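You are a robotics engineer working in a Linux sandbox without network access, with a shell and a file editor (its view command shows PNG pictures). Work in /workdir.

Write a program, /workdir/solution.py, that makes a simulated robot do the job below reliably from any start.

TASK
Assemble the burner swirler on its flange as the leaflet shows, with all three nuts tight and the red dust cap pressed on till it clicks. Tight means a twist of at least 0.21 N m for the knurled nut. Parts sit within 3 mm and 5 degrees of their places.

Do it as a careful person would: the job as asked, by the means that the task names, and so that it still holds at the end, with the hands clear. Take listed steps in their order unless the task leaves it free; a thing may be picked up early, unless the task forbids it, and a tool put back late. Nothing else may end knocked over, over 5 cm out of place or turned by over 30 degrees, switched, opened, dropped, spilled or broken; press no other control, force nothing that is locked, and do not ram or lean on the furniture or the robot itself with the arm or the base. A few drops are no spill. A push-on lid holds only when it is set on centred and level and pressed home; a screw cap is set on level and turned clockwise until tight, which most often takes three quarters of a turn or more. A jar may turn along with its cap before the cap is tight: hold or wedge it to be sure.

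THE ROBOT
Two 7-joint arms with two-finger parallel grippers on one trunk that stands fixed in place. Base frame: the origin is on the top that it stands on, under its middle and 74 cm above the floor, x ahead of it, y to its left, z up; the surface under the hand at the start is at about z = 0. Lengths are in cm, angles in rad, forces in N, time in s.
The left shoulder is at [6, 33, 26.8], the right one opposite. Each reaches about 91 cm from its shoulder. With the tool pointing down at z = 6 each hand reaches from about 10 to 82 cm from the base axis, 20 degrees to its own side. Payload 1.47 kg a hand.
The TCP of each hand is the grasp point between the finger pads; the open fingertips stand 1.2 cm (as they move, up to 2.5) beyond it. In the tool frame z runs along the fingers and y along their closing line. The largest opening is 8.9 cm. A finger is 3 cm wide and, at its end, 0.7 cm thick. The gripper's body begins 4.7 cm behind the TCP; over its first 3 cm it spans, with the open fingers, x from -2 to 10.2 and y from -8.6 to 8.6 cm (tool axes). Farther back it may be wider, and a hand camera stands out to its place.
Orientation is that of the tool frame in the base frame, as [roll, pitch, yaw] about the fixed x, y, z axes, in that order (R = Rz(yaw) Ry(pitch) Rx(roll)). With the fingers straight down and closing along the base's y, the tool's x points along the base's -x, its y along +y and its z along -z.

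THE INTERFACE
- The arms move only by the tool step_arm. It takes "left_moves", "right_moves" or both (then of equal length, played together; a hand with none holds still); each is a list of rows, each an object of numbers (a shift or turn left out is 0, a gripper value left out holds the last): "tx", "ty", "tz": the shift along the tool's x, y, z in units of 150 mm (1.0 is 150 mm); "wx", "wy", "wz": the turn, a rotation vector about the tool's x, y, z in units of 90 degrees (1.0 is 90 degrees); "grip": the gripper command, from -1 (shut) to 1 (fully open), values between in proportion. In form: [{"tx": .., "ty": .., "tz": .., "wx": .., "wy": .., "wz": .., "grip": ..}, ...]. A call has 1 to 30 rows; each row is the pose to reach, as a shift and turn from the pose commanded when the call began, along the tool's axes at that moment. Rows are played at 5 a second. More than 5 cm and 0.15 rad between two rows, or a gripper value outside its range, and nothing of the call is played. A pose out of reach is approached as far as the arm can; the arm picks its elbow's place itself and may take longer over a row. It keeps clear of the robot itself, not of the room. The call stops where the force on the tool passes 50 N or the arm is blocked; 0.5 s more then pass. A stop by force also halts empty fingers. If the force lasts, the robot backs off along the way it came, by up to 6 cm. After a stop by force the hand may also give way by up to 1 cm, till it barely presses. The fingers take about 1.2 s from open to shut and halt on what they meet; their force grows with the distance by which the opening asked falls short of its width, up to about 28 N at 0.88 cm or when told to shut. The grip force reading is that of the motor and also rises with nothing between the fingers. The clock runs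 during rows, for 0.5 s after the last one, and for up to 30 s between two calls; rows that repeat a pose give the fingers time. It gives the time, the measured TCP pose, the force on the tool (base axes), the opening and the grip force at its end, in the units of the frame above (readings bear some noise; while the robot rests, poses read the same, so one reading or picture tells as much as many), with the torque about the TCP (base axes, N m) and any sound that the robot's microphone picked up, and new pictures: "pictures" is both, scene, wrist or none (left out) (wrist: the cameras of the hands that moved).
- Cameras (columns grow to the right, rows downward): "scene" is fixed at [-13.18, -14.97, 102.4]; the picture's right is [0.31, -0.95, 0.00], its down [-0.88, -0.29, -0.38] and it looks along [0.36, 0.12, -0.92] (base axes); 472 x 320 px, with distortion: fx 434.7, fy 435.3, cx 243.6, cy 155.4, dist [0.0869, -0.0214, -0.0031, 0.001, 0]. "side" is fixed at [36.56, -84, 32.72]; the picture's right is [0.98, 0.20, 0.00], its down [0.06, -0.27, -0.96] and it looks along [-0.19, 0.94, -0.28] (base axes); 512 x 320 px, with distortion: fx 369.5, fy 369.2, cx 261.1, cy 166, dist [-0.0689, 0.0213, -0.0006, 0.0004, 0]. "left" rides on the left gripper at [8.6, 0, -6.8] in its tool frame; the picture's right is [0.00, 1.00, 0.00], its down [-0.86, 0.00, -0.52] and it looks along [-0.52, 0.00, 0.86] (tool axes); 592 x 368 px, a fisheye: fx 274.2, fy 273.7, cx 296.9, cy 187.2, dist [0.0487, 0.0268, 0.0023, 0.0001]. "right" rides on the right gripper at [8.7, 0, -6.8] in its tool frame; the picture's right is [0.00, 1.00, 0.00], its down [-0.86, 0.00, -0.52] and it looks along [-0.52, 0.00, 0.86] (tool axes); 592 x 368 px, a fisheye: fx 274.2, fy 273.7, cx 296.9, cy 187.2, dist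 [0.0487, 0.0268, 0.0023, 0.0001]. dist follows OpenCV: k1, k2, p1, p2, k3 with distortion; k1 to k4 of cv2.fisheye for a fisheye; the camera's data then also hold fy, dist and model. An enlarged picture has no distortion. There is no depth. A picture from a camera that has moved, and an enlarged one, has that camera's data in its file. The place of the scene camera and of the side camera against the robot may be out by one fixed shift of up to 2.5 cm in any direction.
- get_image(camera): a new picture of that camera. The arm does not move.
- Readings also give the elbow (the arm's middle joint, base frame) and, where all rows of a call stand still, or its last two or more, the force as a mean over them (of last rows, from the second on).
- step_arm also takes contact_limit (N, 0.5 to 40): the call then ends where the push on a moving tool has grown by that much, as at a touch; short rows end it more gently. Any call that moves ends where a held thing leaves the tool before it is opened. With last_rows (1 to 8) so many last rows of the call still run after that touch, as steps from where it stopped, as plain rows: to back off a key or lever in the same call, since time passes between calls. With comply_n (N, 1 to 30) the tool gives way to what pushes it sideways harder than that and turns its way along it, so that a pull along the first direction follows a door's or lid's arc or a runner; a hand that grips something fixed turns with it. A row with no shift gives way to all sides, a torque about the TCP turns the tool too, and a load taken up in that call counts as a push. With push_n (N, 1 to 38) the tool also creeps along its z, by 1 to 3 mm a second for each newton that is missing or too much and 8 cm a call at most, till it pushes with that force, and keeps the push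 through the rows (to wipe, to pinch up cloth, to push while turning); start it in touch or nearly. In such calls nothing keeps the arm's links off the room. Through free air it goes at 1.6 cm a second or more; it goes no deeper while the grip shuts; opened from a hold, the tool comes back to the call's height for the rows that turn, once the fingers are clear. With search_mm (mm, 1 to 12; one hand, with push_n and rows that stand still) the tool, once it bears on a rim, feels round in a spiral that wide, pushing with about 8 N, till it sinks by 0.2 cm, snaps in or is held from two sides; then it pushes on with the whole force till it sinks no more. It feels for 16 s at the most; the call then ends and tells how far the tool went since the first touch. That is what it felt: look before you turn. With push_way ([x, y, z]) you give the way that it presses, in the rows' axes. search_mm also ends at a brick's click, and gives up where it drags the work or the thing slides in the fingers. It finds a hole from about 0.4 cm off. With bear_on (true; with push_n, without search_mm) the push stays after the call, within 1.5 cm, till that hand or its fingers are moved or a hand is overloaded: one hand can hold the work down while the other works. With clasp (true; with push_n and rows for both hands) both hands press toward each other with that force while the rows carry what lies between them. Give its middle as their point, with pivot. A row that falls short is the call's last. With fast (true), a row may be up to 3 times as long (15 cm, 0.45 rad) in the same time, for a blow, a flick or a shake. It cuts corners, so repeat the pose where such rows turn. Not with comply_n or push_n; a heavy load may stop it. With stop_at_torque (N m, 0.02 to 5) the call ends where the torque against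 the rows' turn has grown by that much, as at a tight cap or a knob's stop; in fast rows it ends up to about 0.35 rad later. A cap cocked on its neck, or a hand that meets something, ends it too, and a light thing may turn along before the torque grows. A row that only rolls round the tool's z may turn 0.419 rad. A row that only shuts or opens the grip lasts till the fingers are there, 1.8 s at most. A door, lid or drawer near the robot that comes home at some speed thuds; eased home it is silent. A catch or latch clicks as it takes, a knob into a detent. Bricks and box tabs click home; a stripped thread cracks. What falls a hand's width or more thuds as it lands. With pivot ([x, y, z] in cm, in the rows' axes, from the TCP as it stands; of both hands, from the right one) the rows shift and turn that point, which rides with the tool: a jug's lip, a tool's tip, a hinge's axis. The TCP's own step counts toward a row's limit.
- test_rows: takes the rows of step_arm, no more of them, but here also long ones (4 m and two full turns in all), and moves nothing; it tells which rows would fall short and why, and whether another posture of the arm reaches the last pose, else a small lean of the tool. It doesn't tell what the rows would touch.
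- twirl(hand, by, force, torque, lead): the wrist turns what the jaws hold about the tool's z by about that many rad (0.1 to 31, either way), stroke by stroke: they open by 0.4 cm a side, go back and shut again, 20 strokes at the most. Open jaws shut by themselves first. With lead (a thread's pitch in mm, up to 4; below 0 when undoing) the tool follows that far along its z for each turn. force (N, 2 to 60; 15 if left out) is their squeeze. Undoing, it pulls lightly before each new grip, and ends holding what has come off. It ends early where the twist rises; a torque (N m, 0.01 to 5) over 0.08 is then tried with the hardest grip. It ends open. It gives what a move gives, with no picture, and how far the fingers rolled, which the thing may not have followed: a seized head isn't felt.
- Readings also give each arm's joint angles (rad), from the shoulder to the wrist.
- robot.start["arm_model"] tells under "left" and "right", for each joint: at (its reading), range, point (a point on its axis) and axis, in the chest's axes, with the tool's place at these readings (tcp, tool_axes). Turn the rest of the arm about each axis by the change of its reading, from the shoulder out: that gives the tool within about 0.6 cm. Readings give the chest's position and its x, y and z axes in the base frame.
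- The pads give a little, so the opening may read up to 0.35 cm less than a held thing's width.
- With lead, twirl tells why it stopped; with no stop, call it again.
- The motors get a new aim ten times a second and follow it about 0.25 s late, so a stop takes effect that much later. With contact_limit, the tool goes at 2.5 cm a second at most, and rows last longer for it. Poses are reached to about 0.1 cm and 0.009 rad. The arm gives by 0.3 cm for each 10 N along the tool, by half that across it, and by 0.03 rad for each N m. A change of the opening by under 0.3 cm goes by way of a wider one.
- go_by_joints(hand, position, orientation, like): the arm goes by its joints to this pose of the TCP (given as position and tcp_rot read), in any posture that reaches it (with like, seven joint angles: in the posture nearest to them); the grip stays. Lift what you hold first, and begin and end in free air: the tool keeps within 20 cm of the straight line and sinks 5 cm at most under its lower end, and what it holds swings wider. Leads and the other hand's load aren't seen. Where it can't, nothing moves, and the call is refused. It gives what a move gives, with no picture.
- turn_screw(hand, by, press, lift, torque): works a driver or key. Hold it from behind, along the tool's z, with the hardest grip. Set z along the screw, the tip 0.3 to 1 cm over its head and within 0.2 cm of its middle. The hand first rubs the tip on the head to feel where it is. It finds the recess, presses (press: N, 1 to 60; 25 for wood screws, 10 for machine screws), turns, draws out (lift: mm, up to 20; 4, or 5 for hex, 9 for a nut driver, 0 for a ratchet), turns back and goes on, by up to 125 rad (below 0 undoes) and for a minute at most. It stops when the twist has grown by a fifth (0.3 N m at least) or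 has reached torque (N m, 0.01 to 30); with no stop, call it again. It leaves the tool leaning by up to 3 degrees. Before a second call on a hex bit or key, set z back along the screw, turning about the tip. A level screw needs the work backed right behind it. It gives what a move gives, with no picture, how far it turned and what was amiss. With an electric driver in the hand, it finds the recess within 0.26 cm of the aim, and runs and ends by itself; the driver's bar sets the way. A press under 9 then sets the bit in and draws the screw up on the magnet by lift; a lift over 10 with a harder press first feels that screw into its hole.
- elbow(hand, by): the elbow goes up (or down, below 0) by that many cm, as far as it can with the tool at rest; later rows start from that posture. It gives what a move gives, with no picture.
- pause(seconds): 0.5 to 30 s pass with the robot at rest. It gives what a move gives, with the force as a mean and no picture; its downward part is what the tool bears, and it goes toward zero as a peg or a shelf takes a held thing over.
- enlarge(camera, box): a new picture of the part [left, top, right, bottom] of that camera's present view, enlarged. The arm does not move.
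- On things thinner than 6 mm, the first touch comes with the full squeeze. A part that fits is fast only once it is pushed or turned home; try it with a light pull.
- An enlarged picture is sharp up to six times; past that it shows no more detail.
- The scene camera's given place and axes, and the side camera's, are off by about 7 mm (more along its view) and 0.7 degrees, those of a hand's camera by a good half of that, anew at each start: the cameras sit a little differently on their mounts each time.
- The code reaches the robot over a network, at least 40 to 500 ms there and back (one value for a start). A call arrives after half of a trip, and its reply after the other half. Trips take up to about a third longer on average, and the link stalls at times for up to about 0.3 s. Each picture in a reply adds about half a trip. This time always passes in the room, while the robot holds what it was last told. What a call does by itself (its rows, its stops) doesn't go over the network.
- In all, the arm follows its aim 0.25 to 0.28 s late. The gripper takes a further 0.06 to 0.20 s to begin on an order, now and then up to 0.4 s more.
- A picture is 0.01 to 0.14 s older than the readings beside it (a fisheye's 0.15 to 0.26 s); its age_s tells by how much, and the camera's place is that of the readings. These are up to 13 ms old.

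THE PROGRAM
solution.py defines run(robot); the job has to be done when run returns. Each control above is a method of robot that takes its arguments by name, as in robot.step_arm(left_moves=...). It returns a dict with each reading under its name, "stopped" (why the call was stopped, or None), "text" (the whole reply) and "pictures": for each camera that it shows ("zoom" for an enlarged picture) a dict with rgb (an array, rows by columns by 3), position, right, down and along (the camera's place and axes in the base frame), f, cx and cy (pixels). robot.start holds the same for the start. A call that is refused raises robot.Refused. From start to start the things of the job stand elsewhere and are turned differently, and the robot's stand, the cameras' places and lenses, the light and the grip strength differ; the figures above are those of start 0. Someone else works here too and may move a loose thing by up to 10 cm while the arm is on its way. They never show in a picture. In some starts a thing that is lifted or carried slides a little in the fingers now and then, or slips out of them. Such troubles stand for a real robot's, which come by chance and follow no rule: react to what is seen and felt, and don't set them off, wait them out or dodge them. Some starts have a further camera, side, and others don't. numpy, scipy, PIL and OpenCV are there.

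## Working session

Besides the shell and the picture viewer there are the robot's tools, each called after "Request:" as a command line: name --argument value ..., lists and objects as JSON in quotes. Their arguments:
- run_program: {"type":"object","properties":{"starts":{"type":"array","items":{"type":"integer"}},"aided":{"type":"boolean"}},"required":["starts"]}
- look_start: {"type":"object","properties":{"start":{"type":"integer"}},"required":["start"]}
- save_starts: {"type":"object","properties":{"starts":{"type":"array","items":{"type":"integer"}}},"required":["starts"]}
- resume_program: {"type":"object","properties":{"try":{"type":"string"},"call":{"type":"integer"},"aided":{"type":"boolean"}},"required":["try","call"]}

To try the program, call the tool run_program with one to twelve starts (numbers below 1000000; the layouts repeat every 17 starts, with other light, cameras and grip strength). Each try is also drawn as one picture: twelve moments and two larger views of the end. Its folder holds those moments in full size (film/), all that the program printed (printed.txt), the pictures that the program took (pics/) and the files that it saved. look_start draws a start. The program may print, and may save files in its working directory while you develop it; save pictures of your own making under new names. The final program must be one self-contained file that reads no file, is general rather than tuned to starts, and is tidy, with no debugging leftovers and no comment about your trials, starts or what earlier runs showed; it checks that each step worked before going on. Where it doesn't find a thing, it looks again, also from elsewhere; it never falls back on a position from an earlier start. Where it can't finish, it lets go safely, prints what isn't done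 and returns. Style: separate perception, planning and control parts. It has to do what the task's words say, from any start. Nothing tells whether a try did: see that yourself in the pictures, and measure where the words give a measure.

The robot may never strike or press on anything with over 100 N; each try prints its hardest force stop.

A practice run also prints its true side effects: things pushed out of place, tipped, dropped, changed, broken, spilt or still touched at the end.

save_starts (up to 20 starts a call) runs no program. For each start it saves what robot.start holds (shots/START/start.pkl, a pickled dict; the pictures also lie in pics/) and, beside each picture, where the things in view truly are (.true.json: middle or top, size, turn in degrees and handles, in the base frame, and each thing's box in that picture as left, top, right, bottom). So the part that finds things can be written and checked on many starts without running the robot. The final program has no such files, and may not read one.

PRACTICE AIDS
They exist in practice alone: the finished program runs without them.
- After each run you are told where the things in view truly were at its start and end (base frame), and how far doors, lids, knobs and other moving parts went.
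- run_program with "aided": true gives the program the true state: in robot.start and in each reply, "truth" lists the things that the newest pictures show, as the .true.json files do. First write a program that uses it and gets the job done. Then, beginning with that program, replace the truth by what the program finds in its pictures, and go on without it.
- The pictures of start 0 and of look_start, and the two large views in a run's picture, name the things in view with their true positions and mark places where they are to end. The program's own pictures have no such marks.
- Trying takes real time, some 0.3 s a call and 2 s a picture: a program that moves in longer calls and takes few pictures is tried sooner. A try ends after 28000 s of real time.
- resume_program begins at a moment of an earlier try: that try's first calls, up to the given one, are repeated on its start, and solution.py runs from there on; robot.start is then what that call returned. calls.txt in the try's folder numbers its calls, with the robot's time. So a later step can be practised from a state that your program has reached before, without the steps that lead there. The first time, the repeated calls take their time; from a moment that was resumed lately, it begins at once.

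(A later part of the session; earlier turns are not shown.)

```bash
cd /workdir; python3 -c "
import pickle,json,glob
import numpy as np, cv2
print(cv2.__version__, np.__version__)
for i in range(17):
    s=pickle.load(open(f'shots/{i}/start.pkl','rb'))
    print('==',i,s['left_position'],s['left_tcp_rot'],s['right_position'],s['right_tcp_rot'],s['chest position'],s['arm_model']['left']['point'][0],s['arm_model']['right']['point'][0],{c:(p['rgb'].shape,p['f'],p['model'],list(p['position'])) for c,p in s['pictures'].items() if c in ('scene',)}, [(c,s['pictures'][c]['f'],s['pictures'][c]['rgb'].shape,s['pictures'][c]['model']) for c in ('left','right')])
    T={}
    for f in glob.glob(f'shots/{i}/pics/*.true.json'):
        for t in json.load(open(f))['things']:
            T[(t['name'],tuple(t['centre']))]=t
    for k in sorted(T): 
        t=T[k]; print('   ',t['name'],t['centre'],t['size'],t['yaw'],t['tilt'],[ (a,t[a]) for a in t if a not in ('name','centre','size','yaw','tilt','box','foot_top_z')])
" > layouts.txt; head -c 29000 layouts.txt
```

```text
4.12.0 2.3.5
== 0 [36.52, 14.15, 33.0] [3.142, 0.0, -3.142] [42.46, -18.43, 26.13] [3.141, 0.0, 3.141] [0.0, -0.01, 26.8] [6.0, 33.0, 0.0] [6.0, -33.0, 0.0] {'scene': ((320, 472, 3), 434.7, 'radial', [np.float64(-13.18), np.float64(-14.97), np.float64(102.4)])} [('left', 274.2, (368, 592, 3), 'fisheye'), ('right', 274.2, (368, 592, 3), 'fisheye')]
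    burner flange [18.9, 6.2, 3.5] [18.8, 18.8, 7.0] 82.0 0 []
    copper seal ring [1.7, 23.7, 0.5] [5.6, 5.6, 0.9] -18.0 0 []
    fuel nozzle [15.9, 49.0, 1.6] [2.0, 2.0, 3.2] -150.0 0 []
    hub cone [30.0, 27.7, 1.6] [3.4, 3.4, 3.2] -17.0 0 []
    knurled nut [1.6, -18.8, 0.8] [2.8, 2.8, 1.6] 71.0 0 []
    knurled nut [15.0, -31.4, 0.8] [2.8, 2.8, 1.6] 96.0 0 []
    outlet cover [23.0, -16.9, 2.0] [16.5, 16.4, 4.0] -88.0 0 []
    swirl vane [17.1, 23.1, 3.2] [3.2, 0.5, 4.0] 0.0 0 []
    swirl vane [17.1, 26.7, 3.2] [3.2, 0.5, 4.0] 0.0 0 []
    swirl vane [17.1, 30.3, 3.2] [3.2, 0.5, 4.0] 0.0 0 []
    swirl vane [17.1, 33.9, 3.2] [3.2, 0.5, 4.0] 0.0 0 []
    swirl vane [22.5, 21.3, 3.2] [3.2, 0.5, 4.0] 0.0 0 []
    swirl vane [22.5, 24.9, 3.2] [3.2, 0.5, 4.0] 0.0 0 []
    swirl vane [22.5, 28.5, 3.2] [3.2, 0.5, 4.0] 0.0 0 []
    swirl vane [22.5, 32.1, 3.2] [3.2, 0.5, 4.0] 0.0 0 []
    swirl vane [22.5, 35.7, 3.2] [3.2, 0.5, 4.0] 0.0 0 []
== 1 [43.6, 40.31, 26.51] [3.142, 0.0, 3.141] [38.89, -4.53, 30.03] [3.141, 0.0, -3.141] [-0.02, -0.01, 26.8] [6.0, 33.0, 0.0] [6.0, -33.0, 0.0] {'scene': ((320, 472, 3), 419.2, 'radial', [np.float64(68.0), np.float64(32.4), np.float64(142.08)])} [('left', 274.2, (368, 592, 3), 'fisheye'), ('right', 274.2, (368, 592, 3), 'fisheye')]
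    burner flange [36.1, 14.5, 3.5] [18.8, 18.8, 7.0] -133.0 0 []
    copper seal ring [67.9, 55.8, 0.5] [5.6, 5.6, 0.9] 32.0 0 []
    fuel nozzle [43.2, 25.9, 1.6] [2.0, 2.0, 3.2] -67.0 0 []
    hub cone [49.0, 48.4, 1.6] [3.4, 3.4, 3.2] 81.0 0 []
    knurled nut [5.7, -9.9, 0.8] [2.8, 2.8, 1.6] 157.0 0 []
    knurled nut [17.0, 22.4, 0.8] [2.8, 2.8, 1.6] -113.0 0 []
    outlet cover [22.4, -1.3, 2.0] [16.5, 16.4, 4.0] 138.0 0 []
    swirl vane [49.7, 31.1, 3.2] [3.2, 0.5, 4.0] -36.0 0 []
    swirl vane [51.8, 34.0, 3.2] [3.2, 0.5, 4.0] -36.0 0 []
    swirl vane [53.0, 26.5, 3.2] [3.2, 0.5, 4.0] -36.0 0 []
    swirl vane [54.0, 36.9, 3.2] [3.2, 0.5, 4.0] -36.0 0 []
    swirl vane [55.1, 29.4, 3.2] [3.2, 0.5, 4.0] -36.0 0 []
    swirl vane [56.1, 39.8, 3.2] [3.2, 0.5, 4.0] -36.0 0 []
    swirl vane [57.3, 32.3, 3.2] [3.2, 0.5, 4.0] -36.0 0 []
    swirl vane [59.4, 35.2, 3.2] [3.2, 0.5, 4.0] -36.0 0 []
    swirl vane [61.5, 38.1, 3.2] [3.2, 0.5, 4.0] -36.0 0 []
== 2 [6.86, 73.05, 30.25] [3.141, 0.0, 3.141] [45.6, 7.97, 24.76] [-3.142, 0.0, 3.14] [0.0, -0.01, 26.79] [6.0, 33.0, 0.0] [6.0, -33.0, 0.0] {'scene': ((320, 472, 3), 187.9, 'radial', [np.float64(-9.0), np.float64(2.88), np.float64(75.66)])} [('left', 274.2, (368, 592, 3), 'fisheye'), ('right', 274.2, (368, 592, 3), 'fisheye')]
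    burner flange [31.0, 19.7, 3.5] [18.8, 18.8, 7.0] 177.0 0 []
    copper seal ring [31.0, 62.3, 0.5] [5.6, 5.6, 0.9] -150.0 0 []
    fuel nozzle [20.6, 77.4, 1.6] [2.0, 2.0, 3.2] 156.0 0 []
    hub cone [4.7, 45.3, 1.6] [3.4, 3.4, 3.2] 145.0 0 []
    knurled nut [9.8, 24.9, 0.8] [2.8, 2.8, 1.6] -155.0 0 []
    knurled nut [41.3, 4.3, 0.8] [2.8, 2.8, 1.6] 57.0 0 []
    outlet cover [22.5, -1.5, 2.0] [16.5, 16.4, 4.0] -12.0 0 []
    swirl vane [21.1, 45.7, 3.2] [3.2, 0.5, 4.0] 17.0 0 []
    swirl vane [22.2, 42.2, 3.2] [3.2, 0.5, 4.0] 17.0 0 []
    swirl vane [23.2, 38.8, 3.2] [3.2, 0.5, 4.0] 17.0 0 []
    swirl vane [24.3, 35.4, 3.2] [3.2, 0.5, 4.0] 17.0 0 []
    swirl vane [25.8, 49.0, 3.2] [3.2, 0.5, 4.0] 17.0 0 []
    swirl vane [26.8, 45.5, 3.2] [3.2, 0.5, 4.0] 17.0 0 []
    swirl vane [27.9, 42.1, 3.2] [3.2, 0.5, 4.0] 17.0 0 []
    swirl vane [28.9, 38.6, 3.2] [3.2, 0.5, 4.0] 17.0 0 []
    swirl vane [30.0, 35.2, 3.2] [3.2, 0.5, 4.0] 17.0 0 []
== 3 [34.43, 30.91, 34.67] [-3.141, 0.0, -3.142] [46.1, -3.91, 35.23] [-3.141, 0.0, -3.141] [-0.0, 0.01, 26.8] [6.0, 33.0, 0.0] [6.0, -33.0, 0.0] {'scene': ((320, 472, 3), 193.6, 'radial', [np.float64(-8.14), np.float64(2.05), np.float64(76.12)])} [('left', 274.2, (368, 592, 3), 'fisheye'), ('right', 274.2, (368, 592, 3), 'fisheye')]
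    burner flange [30.4, 15.8, 3.5] [18.8, 18.8, 7.0] -82.0 0 []
    copper seal ring [14.1, 47.5, 0.5] [5.6, 5.6, 0.9] 52.0 0 []
    fuel nozzle [16.7, 28.9, 1.6] [2.0, 2.0, 3.2] -170.0 0 []
    hub cone [37.3, 59.5, 1.6] [3.4, 3.4, 3.2] -9.0 0 []
    knurled nut [31.4, 1.5, 0.8] [2.8, 2.8, 1.6] -165.0 0 []
    knurled nut [50.0, -31.8, 0.8] [2.8, 2.8, 1.6] -119.0 0 []
    outlet cover [43.5, -9.9, 2.0] [16.5, 16.4, 4.0] 178.0 0 []
    swirl vane [26.4, 41.8, 3.2] [3.2, 0.5, 4.0] 32.0 0 []
    swirl vane [28.3, 38.8, 3.2] [3.2, 0.5, 4.0] 32.0 0 []
    swirl vane [30.1, 46.2, 3.2] [3.2, 0.5, 4.0] 32.0 0 []
    swirl vane [30.3, 35.7, 3.2] [3.2, 0.5, 4.0] 32.0 0 []
    swirl vane [32.0, 43.2, 3.2] [3.2, 0.5, 4.0] 32.0 0 []
    swirl vane [32.2, 32.7, 3.2] [3.2, 0.5, 4.0] 32.0 0 []
    swirl vane [33.9, 40.1, 3.2] [3.2, 0.5, 4.0] 32.0 0 []
    swirl vane [35.8, 37.1, 3.2] [3.2, 0.5, 4.0] 32.0 0 []
    swirl vane [37.7, 34.0, 3.2] [3.2, 0.5, 4.0] 32.0 0 []
== 4 [6.87, 73.03, 34.21] [-3.141, 0.0, 3.141] [46.26, 0.4, 30.77] [-3.141, 0.0, 3.141] [-0.02, -0.01, 26.8] [6.0, 33.0, 0.0] [6.0, -33.0, 0.0] {'scene': ((320, 472, 3), 247.8, 'radial', [np.float64(-9.27), np.float64(2.63), np.float64(75.42)])} [('left', 274.2, (368, 592, 3), 'fisheye'), ('right', 274.2, (368, 592, 3), 'fisheye')]
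    burner flange [27.1, 17.9, 3.5] [18.8, 18.8, 7.0] -115.0 0 []
    copper seal ring [11.0, 58.4, 0.5] [5.6, 5.6, 0.9] 14.0 0 []
    fuel nozzle [19.1, 62.3, 1.6] [2.0, 2.0, 3.2] 14.0 0 []
    hub cone [34.4, 34.0, 1.6] [3.4, 3.4, 3.2] 179.0 0 []
    knurled nut [20.9, -2.3, 0.8] [2.8, 2.8, 1.6] -166.0 0 []
    knurled nut [41.0, -19.3, 0.8] [2.8, 2.8, 1.6] -33.0 0 []
    outlet cover [12.8, -15.1, 2.0] [16.5, 16.4, 4.0] 178.0 0 []
    swirl vane [20.2, 46.9, 3.2] [3.2, 0.5, 4.0] 6.0 0 []
    swirl vane [20.5, 43.3, 3.2] [3.2, 0.5, 4.0] 6.0 0 []
    swirl vane [20.8, 39.7, 3.2] [3.2, 0.5, 4.0] 6.0 0 []
    swirl vane [21.2, 36.1, 3.2] [3.2, 0.5, 4.0] 6.0 0 []
    swirl vane [25.4, 49.2, 3.2] [3.2, 0.5, 4.0] 6.0 0 []
    swirl vane [25.7, 45.6, 3.2] [3.2, 0.5, 4.0] 6.0 0 []
    swirl vane [26.0, 42.0, 3.2] [3.2, 0.5, 4.0] 6.0 0 []
    swirl vane [26.4, 38.4, 3.2] [3.2, 0.5, 4.0] 6.0 0 []
    swirl vane [26.7, 34.8, 3.2] [3.2, 0.5, 4.0] 6.0 0 []
== 5 [10.13, 62.09, 29.66] [-3.141, 0.0, -3.141] [46.27, 1.11, 30.68] [3.141, 0.0, -3.142] [0.01, -0.01, 26.79] [6.0, 33.0, 0.0] [6.0, -33.0, 0.0] {'scene': ((320, 472, 3), 307.8, 'radial', [np.float64(5.6), np.float64(36.8), np.float64(108.88)])} [('left', 274.2, (368, 592, 3), 'fisheye'), ('right', 274.2, (368, 592, 3), 'fisheye')]
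    burner flange [31.2, 15.1, 3.5] [18.8, 18.8, 7.0] 88.0 0 []
    copper seal ring [44.3, 55.7, 0.5] [5.6, 5.6, 0.9] -173.0 0 []
    fuel nozzle [44.1, 37.7, 1.6] [2.0, 2.0, 3.2] -162.0 0 []
    hub cone [23.3, 60.0, 1.6] [3.4, 3.4, 3.2] 63.0 0 []
    knurled nut [21.7, -3.1, 0.8] [2.8, 2.8, 1.6] 127.0 0 []
    knurled nut [30.1, -34.8, 0.8] [2.8, 2.8, 1.6] 23.0 0 []
    outlet cover [45.9, -10.0, 2.0] [16.5, 16.4, 4.0] 59.0 0 []
    swirl vane [17.7, 45.1, 3.2] [3.2, 0.5, 4.0] 25.0 0 []
    swirl vane [19.2, 41.9, 3.2] [3.2, 0.5, 4.0] 25.0 0 []
    swirl vane [20.7, 38.6, 3.2] [3.2, 0.5, 4.0] 25.0 0 []
    swirl vane [21.8, 49.0, 3.2] [3.2, 0.5, 4.0] 25.0 0 []
    swirl vane [22.2, 35.3, 3.2] [3.2, 0.5, 4.0] 25.0 0 []
    swirl vane [23.3, 45.8, 3.2] [3.2, 0.5, 4.0] 25.0 0 []
    swirl vane [24.8, 42.5, 3.2] [3.2, 0.5, 4.0] 25.0 0 []
    swirl vane [26.3, 39.2, 3.2] [3.2, 0.5, 4.0] 25.0 0 []
    swirl vane [27.9, 36.0, 3.2] [3.2, 0.5, 4.0] 25.0 0 []
== 6 [38.64, 53.52, 35.54] [3.141, 0.0, 3.142] [46.18, 3.18, 34.15] [-3.141, 0.0, 3.141] [0.01, -0.0, 26.8] [6.0, 33.0, 0.0] [6.0, -33.0, 0.0] {'scene': ((320, 472, 3), 412.6, 'radial', [np.float64(22.06), np.float64(6.04), np.float64(145.25)])} [('left', 274.2, (368, 592, 3), 'fisheye'), ('right', 274.2, (368, 592, 3), 'fisheye')]
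    burner flange [36.8, 17.0, 3.5] [18.8, 18.8, 7.0] -136.0 0 []
    copper seal ring [57.4, 31.1, 0.5] [5.6, 5.6, 0.9] 57.0 0 []
    fuel nozzle [54.0, 53.7, 1.6] [2.0, 2.0, 3.2] -18.0 0 []
    hub cone [71.2, 30.3, 1.6] [3.4, 3.4, 3.2] -66.0 0 []
    knurled nut [-7.3, -4.0, 0.8] [2.8, 2.8, 1.6] -77.0 0 []
    knurled nut [17.0, -26.2, 0.8] [2.8, 2.8, 1.6] 110.0 0 []
    outlet cover [23.0, -3.3, 2.0] [16.5, 16.4, 4.0] 132.0 0 []
    swirl vane [41.8, 37.0, 3.2] [3.2, 0.5, 4.0] -53.0 0 []
    swirl vane [43.7, 31.6, 3.2] [3.2, 0.5, 4.0] -53.0 0 []
    swirl vane [44.7, 39.2, 3.2] [3.2, 0.5, 4.0] -53.0 0 []
    swirl vane [46.5, 33.8, 3.2] [3.2, 0.5, 4.0] -53.0 0 []
    swirl vane [47.5, 41.4, 3.2] [3.2, 0.5, 4.0] -53.0 0 []
    swirl vane [49.4, 36.0, 3.2] [3.2, 0.5, 4.0] -53.0 0 []
    swirl vane [50.4, 43.6, 3.2] [3.2, 0.5, 4.0] -53.0 0 []
    swirl vane [52.3, 38.2, 3.2] [3.2, 0.5, 4.0] -53.0 0 []
    swirl vane [55.1, 40.4, 3.2] [3.2, 0.5, 4.0] -53.0 0 []
== 7 [6.61, 62.37, 33.43] [-3.141, 0.0, 3.141] [46.27, 0.32, 35.0] [3.142, 0.0, 3.141] [0.0, 0.01, 26.8] [6.0, 33.0, 0.0] [6.0, -33.0, 0.0] {'scene': ((320, 472, 3), 179.6, 'radial', [np.float64(-9.37), np.float64(2.15), np.float64(75.24)])} [('left', 274.2, (368, 592, 3), 'fisheye'), ('right', 274.2, (368, 592, 3), 'fisheye')]
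    burner flange [24.9, 17.0, 3.5] [18.8, 18.8, 7.0] -94.0 0 []
    copper seal ring [19.4, 53.2, 0.5] [5.6, 5.6, 0.9] 22.0 0 []
    fuel nozzle [29.3, 63.6, 1.6] [2.0, 2.0, 3.2] 154.0 0 []
    hub cone [27.0, 55.0, 1.6] [3.4, 3.4, 3.2] 29.0 0 []
    knurled nut [9.4, -19.7, 0.8] [2.8, 2.8, 1.6] -82.0 0 []
    knurled nut [14.9, -26.9, 0.8] [2.8, 2.8, 1.6] 1.0 0 []
    outlet cover [22.4, -9.5, 2.0] [16.5, 16.4, 4.0] 171.0 0 []
    swirl vane [17.1, 33.1, 3.2] [3.2, 0.5, 4.0] 0.0 0 []
    swirl vane [17.1, 36.7, 3.2] [3.2, 0.5, 4.0] 0.0 0 []
    swirl vane [17.1, 40.3, 3.2] [3.2, 0.5, 4.0] 0.0 0 []
    swirl vane [17.1, 43.9, 3.2] [3.2, 0.5, 4.0] 0.0 0 []
    swirl vane [22.5, 31.3, 3.2] [3.2, 0.5, 4.0] 0.0 0 []
    swirl vane [22.5, 34.9, 3.2] [3.2, 0.5, 4.0] 0.0 0 []
    swirl vane [22.5, 38.5, 3.2] [3.2, 0.5, 4.0] 0.0 0 []
    swirl vane [22.5, 42.1, 3.2] [3.2, 0.5, 4.0] 0.0 0 []
    swirl vane [22.5, 45.7, 3.2] [3.2, 0.5, 4.0] 0.0 0 []
== 8 [35.97, 29.13, 33.42] [3.142, 0.0, -3.141] [52.06, 0.03, 30.17] [3.142, 0.0, 3.141] [0.01, 0.01, 26.8] [6.0, 33.0, 0.0] [6.0, -33.0, 0.0] {'scene': ((320, 472, 3), 434.7, 'radial', [np.float64(56.98), np.float64(21.11), np.float64(109.34)])} [('left', 274.2, (368, 592, 3), 'fisheye'), ('right', 274.2, (368, 592, 3), 'fisheye')]
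    burner flange [38.4, 13.5, 3.5] [18.8, 18.8, 7.0] -45.0 0 []
    copper seal ring [38.6, 49.9, 0.5] [5.6, 5.6, 0.9] 149.0 0 []
    fuel nozzle [33.0, 26.9, 1.6] [2.0, 2.0, 3.2] -11.0 0 []
    hub cone [53.7, 60.8, 1.6] [3.4, 3.4, 3.2] -127.0 0 []
    knurled nut [-1.2, 14.7, 0.8] [2.8, 2.8, 1.6] -53.0 0 []
    knurled nut [14.0, 24.7, 0.8] [2.8, 2.8, 1.6] 139.0 0 []
    outlet cover [23.1, -3.1, 2.0] [16.5, 16.4, 4.0] -158.0 0 []
    swirl vane [44.1, 28.7, 3.2] [3.2, 0.5, 4.0] -75.0 0 []
    swirl vane [44.5, 34.4, 3.2] [3.2, 0.5, 4.0] -75.0 0 []
    swirl vane [47.6, 29.7, 3.2] [3.2, 0.5, 4.0] -75.0 0 []
    swirl vane [47.9, 35.3, 3.2] [3.2, 0.5, 4.0] -75.0 0 []
    swirl vane [51.1, 30.6, 3.2] [3.2, 0.5, 4.0] -75.0 0 []
    swirl vane [51.4, 36.3, 3.2] [3.2, 0.5, 4.0] -75.0 0 []
    swirl vane [54.5, 31.5, 3.2] [3.2, 0.5, 4.0] -75.0 0 []
    swirl vane [54.9, 37.2, 3.2] [3.2, 0.5, 4.0] -75.0 0 []
    swirl vane [58.0, 32.4, 3.2] [3.2, 0.5, 4.0] -75.0 0 []
== 9 [36.14, 52.91, 35.5] [3.142, 0.0, 3.142] [46.17, 2.89, 27.53] [3.141, 0.0, 3.141] [0.01, -0.01, 26.79] [6.0, 33.0, 0.0] [6.0, -33.0, 0.0] {'scene': ((320, 472, 3), 431.4, 'radial', [np.float64(48.97), np.float64(18.71), np.float64(111.75)])} [('left', 274.2, (368, 592, 3), 'fisheye'), ('right', 274.2, (368, 592, 3), 'fisheye')]
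    burner flange [30.4, 20.7, 3.5] [18.8, 18.8, 7.0] -88.0 0 []
    copper seal ring [22.4, 70.1, 0.5] [5.6, 5.6, 0.9] -86.0 0 []
    fuel nozzle [35.6, 59.0, 1.6] [2.0, 2.0, 3.2] -65.0 0 []
    hub cone [13.6, 65.7, 1.6] [3.4, 3.4, 3.2] -25.0 0 []
    knurled nut [21.8, -30.2, 0.8] [2.8, 2.8, 1.6] 21.0 0 []
    knurled nut [41.7, 2.3, 0.8] [2.8, 2.8, 1.6] 54.0 0 []
    outlet cover [20.5, -1.7, 2.0] [16.5, 16.4, 4.0] -160.0 0 []
    swirl vane [31.4, 38.2, 3.2] [3.2, 0.5, 4.0] -6.0 0 []
    swirl vane [31.8, 41.8, 3.2] [3.2, 0.5, 4.0] -6.0 0 []
    swirl vane [32.2, 45.3, 3.2] [3.2, 0.5, 4.0] -6.0 0 []
    swirl vane [32.6, 48.9, 3.2] [3.2, 0.5, 4.0] -6.0 0 []
    swirl vane [36.5, 35.8, 3.2] [3.2, 0.5, 4.0] -6.0 0 []
    swirl vane [36.9, 39.4, 3.2] [3.2, 0.5, 4.0] -6.0 0 []
    swirl vane [37.3, 43.0, 3.2] [3.2, 0.5, 4.0] -6.0 0 []
    swirl vane [37.7, 46.5, 3.2] [3.2, 0.5, 4.0] -6.0 0 []
    swirl vane [38.1, 50.1, 3.2] [3.2, 0.5, 4.0] -6.0 0 []
== 10 [42.47, 47.98, 30.42] [-3.141, 0.0, -3.142] [38.7, 6.02, 31.28] [3.142, 0.0, 3.142] [0.01, 0.0, 26.79] [6.0, 33.0, 0.0] [6.0, -33.0, 0.0] {'scene': ((320, 472, 3), 374.9, 'radial', [np.float64(-3.21), np.float64(19.18), np.float64(100.84)])} [('left', 274.2, (368, 592, 3), 'fisheye'), ('right', 274.2, (368, 592, 3), 'fisheye')]
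    burner flange [37.1, 15.8, 3.5] [18.8, 18.8, 7.0] 49.0 0 []
    copper seal ring [61.9, 48.6, 0.5] [5.6, 5.6, 0.9] -126.0 0 []
    fuel nozzle [68.4, 36.9, 1.6] [2.0, 2.0, 3.2] 112.0 0 []
    hub cone [37.0, 41.7, 1.6] [3.4, 3.4, 3.2] 51.0 0 []
    knurled nut [7.6, -15.4, 0.8] [2.8, 2.8, 1.6] -36.0 0 []
    knurled nut [15.3, -14.0, 0.8] [2.8, 2.8, 1.6] 84.0 0 []
    outlet cover [20.7, 2.0, 2.0] [16.5, 16.4, 4.0] -134.0 0 []
    swirl vane [49.9, 27.9, 3.2] [3.2, 0.5, 4.0] -60.0 0 []
    swirl vane [51.0, 22.3, 3.2] [3.2, 0.5, 4.0] -60.0 0 []
    swirl vane [53.0, 29.7, 3.2] [3.2, 0.5, 4.0] -60.0 0 []
    swirl vane [54.1, 24.1, 3.2] [3.2, 0.5, 4.0] -60.0 0 []
    swirl vane [56.1, 31.5, 3.2] [3.2, 0.5, 4.0] -60.0 0 []
    swirl vane [57.3, 25.9, 3.2] [3.2, 0.5, 4.0] -60.0 0 []
    swirl vane [59.2, 33.3, 3.2] [3.2, 0.5, 4.0] -60.0 0 []
    swirl vane [60.4, 27.7, 3.2] [3.2, 0.5, 4.0] -60.0 0 []
    swirl vane [63.5, 29.5, 3.2] [3.2, 0.5, 4.0] -60.0 0 []
== 11 [35.51, 53.35, 34.72] [-3.141, 0.0, -3.141] [38.84, 4.99, 34.49] [-3.141, 0.0, 3.142] [-0.0, 0.01, 26.81] [6.0, 33.0, 0.0] [6.0, -33.0, 0.0] {'scene': ((320, 472, 3), 434.7, 'radial', [np.float64(1.69), np.float64(23.11), np.float64(112.84)])} [('left', 274.2, (368, 592, 3), 'fisheye'), ('right', 274.2, (368, 592, 3), 'fisheye')]
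    burner flange [34.2, 16.8, 3.5] [18.8, 18.8, 7.0] -135.0 0 []
    copper seal ring [67.1, 61.6, 0.5] [5.6, 5.6, 0.9] -145.0 0 []
    fuel nozzle [28.3, 33.5, 1.6] [2.0, 2.0, 3.2] 157.0 0 []
    hub cone [45.0, 48.1, 1.6] [3.4, 3.4, 3.2] -128.0 0 []
    knurled nut [-3.7, -15.9, 0.8] [2.8, 2.8, 1.6] 166.0 0 []
    knurled nut [10.7, -12.2, 0.8] [2.8, 2.8, 1.6] 102.0 0 []
    outlet cover [21.1, -1.6, 2.0] [16.5, 16.4, 4.0] -149.0 0 []
    swirl vane [46.2, 37.7, 3.2] [3.2, 0.5, 4.0] -64.0 0 []
    swirl vane [46.9, 32.1, 3.2] [3.2, 0.5, 4.0] -64.0 0 []
    swirl vane [49.4, 39.3, 3.2] [3.2, 0.5, 4.0] -64.0 0 []
    swirl vane [50.1, 33.6, 3.2] [3.2, 0.5, 4.0] -64.0 0 []
    swirl vane [52.6, 40.8, 3.2] [3.2, 0.5, 4.0] -64.0 0 []
    swirl vane [53.4, 35.2, 3.2] [3.2, 0.5, 4.0] -64.0 0 []
    swirl vane [55.9, 42.4, 3.2] [3.2, 0.5, 4.0] -64.0 0 []
    swirl vane [56.6, 36.8, 3.2] [3.2, 0.5, 4.0] -64.0 0 []
    swirl vane [59.8, 38.3, 3.2] [3.2, 0.5, 4.0] -64.0 0 []
== 12 [36.1, 28.98, 31.68] [3.142, 0.0, 3.142] [46.02, -4.95, 25.6] [-3.142, 0.0, 3.141] [-0.0, -0.0, 26.78] [6.0, 33.0, 0.0] [6.0, -33.0, 0.0] {'scene': ((320, 472, 3), 427.6, 'radial', [np.float64(-5.1), np.float64(-14.45), np.float64(108.77)])} [('left', 274.2, (368, 592, 3), 'fisheye'), ('right', 274.2, (368, 592, 3), 'fisheye')]
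    burner flange [24.3, 10.1, 3.5] [18.8, 18.8, 7.0] 20.0 0 []
    copper seal ring [34.6, 55.0, 0.5] [5.6, 5.6, 0.9] 33.0 0 []
    fuel nozzle [34.0, 26.1, 1.6] [2.0, 2.0, 3.2] 117.0 0 []
    hub cone [26.3, 61.7, 1.6] [3.4, 3.4, 3.2] -175.0 0 []
    knurled nut [20.5, -34.3, 0.8] [2.8, 2.8, 1.6] -147.0 0 []
    knurled nut [28.3, -11.5, 0.8] [2.8, 2.8, 1.6] 28.0 0 []
    outlet cover [38.9, -31.5, 2.0] [16.5, 16.4, 4.0] -148.0 0 []
    swirl vane [16.9, 41.7, 3.2] [3.2, 0.5, 4.0] 12.0 0 []
    swirl vane [17.7, 38.1, 3.2] [3.2, 0.5, 4.0] 12.0 0 []
    swirl vane [18.4, 34.6, 3.2] [3.2, 0.5, 4.0] 12.0 0 []
    swirl vane [19.2, 31.1, 3.2] [3.2, 0.5, 4.0] 12.0 0 []
    swirl vane [21.8, 44.6, 3.2] [3.2, 0.5, 4.0] 12.0 0 []
    swirl vane [22.6, 41.0, 3.2] [3.2, 0.5, 4.0] 12.0 0 []
    swirl vane [23.3, 37.5, 3.2] [3.2, 0.5, 4.0] 12.0 0 []
    swirl vane [24.1, 34.0, 3.2] [3.2, 0.5, 4.0] 12.0 0 []
    swirl vane [24.9, 30.5, 3.2] [3.2, 0.5, 4.0] 12.0 0 []
== 13 [40.43, 49.71, 26.13] [3.141, 0.0, -3.141] [46.25, 1.22, 27.8] [-3.141, 0.0, 3.142] [0.0, -0.01, 26.8] [6.0, 33.0, 0.0] [6.0, -33.0, 0.0] {'scene': ((320, 472, 3), 372.8, 'radial', [np.float64(53.12), np.float64(5.82), np.float64(109.09)])} [('left', 274.2, (368, 592, 3), 'fisheye'), ('right', 274.2, (368, 592, 3), 'fisheye')]
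    burner flange [35.2, 16.1, 3.5] [18.8, 18.8, 7.0] -133.0 0 []
    copper seal ring [74.1, 27.5, 0.5] [5.6, 5.6, 0.9] -81.0 0 []
    fuel nozzle [50.5, 53.7, 1.6] [2.0, 2.0, 3.2] 90.0 0 []
    hub cone [63.2, 23.8, 1.6] [3.4, 3.4, 3.2] -4.0 0 []
    knurled nut [9.8, -12.1, 0.8] [2.8, 2.8, 1.6] 21.0 0 []
    knurled nut [13.3, -15.9, 0.8] [2.8, 2.8, 1.6] 116.0 0 []
    outlet cover [21.8, -1.2, 2.0] [16.5, 16.4, 4.0] 44.0 0 []
    swirl vane [37.4, 36.4, 3.2] [3.2, 0.5, 4.0] -50.0 0 []
    swirl vane [39.6, 31.1, 3.2] [3.2, 0.5, 4.0] -50.0 0 []
    swirl vane [40.2, 38.8, 3.2] [3.2, 0.5, 4.0] -50.0 0 []
    swirl vane [42.3, 33.5, 3.2] [3.2, 0.5, 4.0] -50.0 0 []
    swirl vane [42.9, 41.1, 3.2] [3.2, 0.5, 4.0] -50.0 0 []
    swirl vane [45.1, 35.8, 3.2] [3.2, 0.5, 4.0] -50.0 0 []
    swirl vane [45.7, 43.4, 3.2] [3.2, 0.5, 4.0] -50.0 0 []
    swirl vane [47.8, 38.1, 3.2] [3.2, 0.5, 4.0] -50.0 0 []
    swirl vane [50.6, 40.4, 3.2] [3.2, 0.5, 4.0] -50.0 0 []
== 14 [6.87, 73.05, 35.53] [-3.141, 0.0, -3.142] [38.69, 5.79, 34.18] [-3.141, 0.0, -3.141] [0.01, 0.0, 26.8] [6.0, 33.0, 0.0] [6.0, -33.0, 0.0] {'scene': ((320, 472, 3), 371.9, 'radial', [np.float64(44.87), np.float64(54.92), np.float64(105.59)])} [('left', 274.2, (368, 592, 3), 'fisheye'), ('right', 274.2, (368, 592, 3), 'fisheye')]
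    burner flange [25.9, 21.5, 3.5] [18.8, 18.8, 7.0] -85.0 0 []
    copper seal ring [6.5, 46.3, 0.5] [5.6, 5.6, 0.9] 63.0 0 []
    fuel nozzle [35.9, 36.9, 1.6] [2.0, 2.0, 3.2] 145.0 0 []
    hub cone [36.9, 56.6, 1.6] [3.4, 3.4, 3.2] 51.0 0 []
    knurled nut [39.2, -6.9, 0.8] [2.8, 2.8, 1.6] -52.0 0 []
    knurled nut [48.3, -12.1, 0.8] [2.8, 2.8, 1.6] 68.0 0 []
    outlet cover [16.5, -0.4, 2.0] [16.5, 16.4, 4.0] 163.0 0 []
    swirl vane [20.0, 48.1, 3.2] [3.2, 0.5, 4.0] 4.0 0 []
    swirl vane [20.2, 44.5, 3.2] [3.2, 0.5, 4.0] 4.0 0 []
    swirl vane [20.5, 40.9, 3.2] [3.2, 0.5, 4.0] 4.0 0 []
    swirl vane [20.7, 37.3, 3.2] [3.2, 0.5, 4.0] 4.0 0 []
    swirl vane [25.3, 50.2, 3.2] [3.2, 0.5, 4.0] 4.0 0 []
    swirl vane [25.5, 46.6, 3.2] [3.2, 0.5, 4.0] 4.0 0 []
    swirl vane [25.8, 43.0, 3.2] [3.2, 0.5, 4.0] 4.0 0 []
    swirl vane [26.0, 39.4, 3.2] [3.2, 0.5, 4.0] 4.0 0 []
    swirl vane [26.2, 35.8, 3.2] [3.2, 0.5, 4.0] 4.0 0 []
== 15 [22.06, 69.69, 31.68] [3.141, 0.0, -3.142] [46.23, -1.4, 31.29] [-3.141, 0.0, 3.141] [-0.01, -0.01, 26.8] [6.0, 33.0, 0.0] [6.0, -33.0, 0.0] {'scene': ((320, 472, 3), 434.7, 'radial', [np.float64(1.0), np.float64(16.85), np.float64(112.07)])} [('left', 274.2, (368, 592, 3), 'fisheye'), ('right', 274.2, (368, 592, 3), 'fisheye')]
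    burner flange [35.2, 16.3, 3.5] [18.8, 18.8, 7.0] -74.0 0 []
    copper seal ring [32.1, 59.2, 0.5] [5.6, 5.6, 0.9] -84.0 0 []
    fuel nozzle [40.4, 59.6, 1.6] [2.0, 2.0, 3.2] 179.0 0 []
    hub cone [23.2, 52.8, 1.6] [3.4, 3.4, 3.2] 40.0 0 []
    knurled nut [16.6, 11.8, 0.8] [2.8, 2.8, 1.6] -52.0 0 []
    knurled nut [47.1, -20.3, 0.8] [2.8, 2.8, 1.6] 122.0 0 []
    outlet cover [19.1, -7.4, 2.0] [16.5, 16.4, 4.0] 97.0 0 []
    swirl vane [31.7, 36.3, 3.2] [3.2, 0.5, 4.0] -16.0 0 []
    swirl vane [32.7, 39.8, 3.2] [3.2, 0.5, 4.0] -16.0 0 []
    swirl vane [33.6, 43.3, 3.2] [3.2, 0.5, 4.0] -16.0 0 []
    swirl vane [34.6, 46.7, 3.2] [3.2, 0.5, 4.0] -16.0 0 []
    swirl vane [36.4, 33.1, 3.2] [3.2, 0.5, 4.0] -16.0 0 []
    swirl vane [37.4, 36.6, 3.2] [3.2, 0.5, 4.0] -16.0 0 []
    swirl vane [38.3, 40.1, 3.2] [3.2, 0.5, 4.0] -16.0 0 []
    swirl vane [39.3, 43.5, 3.2] [3.2, 0.5, 4.0] -16.0 0 []
    swirl vane [40.3, 47.0, 3.2] [3.2, 0.5, 4.0] -16.0 0 []
== 16 [35.46, 37.53, 32.1] [3.141, 0.0, 3.141] [45.93, 5.81, 27.47] [-3.141, 0.0, -3.142] [-0.01, 0.01, 26.81] [6.0, 33.0, 0.0] [6.0, -33.0, 0.0] {'scene': ((320, 472, 3), 265.9, 'radial', [np.float64(16.33), np.float64(2.88), np.float64(113.24)])} [('left', 274.2, (368, 592, 3), 'fisheye'), ('right', 274.2, (368, 592, 3), 'fisheye')]
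    burner flange [25.3, 10.5, 3.5] [18.8, 18.8, 7.0] -129.0 0 []
    copper seal ring [51.4, 51.8, 0.5] [5.6, 5.6, 0.9] -130.0 0 []
    fuel nozzle [23.0, 29.6, 1.6] [2.0, 2.0, 3.2] -157.0 0 []
    hub cone [44.6, 13.4, 1.6] [3.4, 3.4, 3.2] -75.0 0 []
    knurled nut [-8.3, 3.1, 0.8] [2.8, 2.8, 1.6] -93.0 0 []
    knurled nut [-5.3, -14.9, 0.8] [2.8, 2.8, 1.6] 5.0 0 []
    outlet cover [14.4, -15.3, 2.0] [16.5, 16.4, 4.0] -23.0 0 []
    swirl vane [35.5, 25.5, 3.2] [3.2, 0.5, 4.0] -45.0 0 []
    swirl vane [38.0, 20.4, 3.2] [3.2, 0.5, 4.0] -45.0 0 []
    swirl vane [38.0, 28.0, 3.2] [3.2, 0.5, 4.0] -45.0 0 []
    swirl vane [40.6, 22.9, 3.2] [3.2, 0.5, 4.0] -45.0 0 []
    swirl vane [40.6, 30.5, 3.2] [3.2, 0.5, 4.0] -45.0 0 []
    swirl vane [43.1, 25.5, 3.2] [3.2, 0.5, 4.0] -45.0 0 []
    swirl vane [43.1, 33.1, 3.2] [3.2, 0.5, 4.0] -45.0 0 []
    swirl vane [45.7, 28.0, 3.2] [3.2, 0.5, 4.0] -45.0 0 []
    swirl vane [48.2, 30.5, 3.2] [3.2, 0.5, 4.0] -45.0 0 []
```

```bash
cd /workdir; mkdir -p tmp; python3 -c "
import pickle,json,glob
import numpy as np, cv2
ims=[]
for i in range(17):
    s=pickle.load(open(f'shots/{i}/start.pkl','rb'))
    im=s['pictures']['scene']['rgb'][:,:,::-1].copy()
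    im=cv2.resize(im,(640,int(640*im.shape[0]/im.shape[1])))
    c=np.zeros((480,640,3),np.uint8); c[:im.shape[0]]=im[:480]
    cv2.putText(c,str(i),(10,30),0,1,(0,255,255),2)
    ims.append(c)
ims.append(ims[0]*0)
for k in range(2):
    cv2.imwrite(f'tmp/scenes{k}.png',np.vstack([np.hstack(ims[9*k+3*r:9*k+3*r+3]) for r in range(3)]))
"
```

```text
(no output)
```

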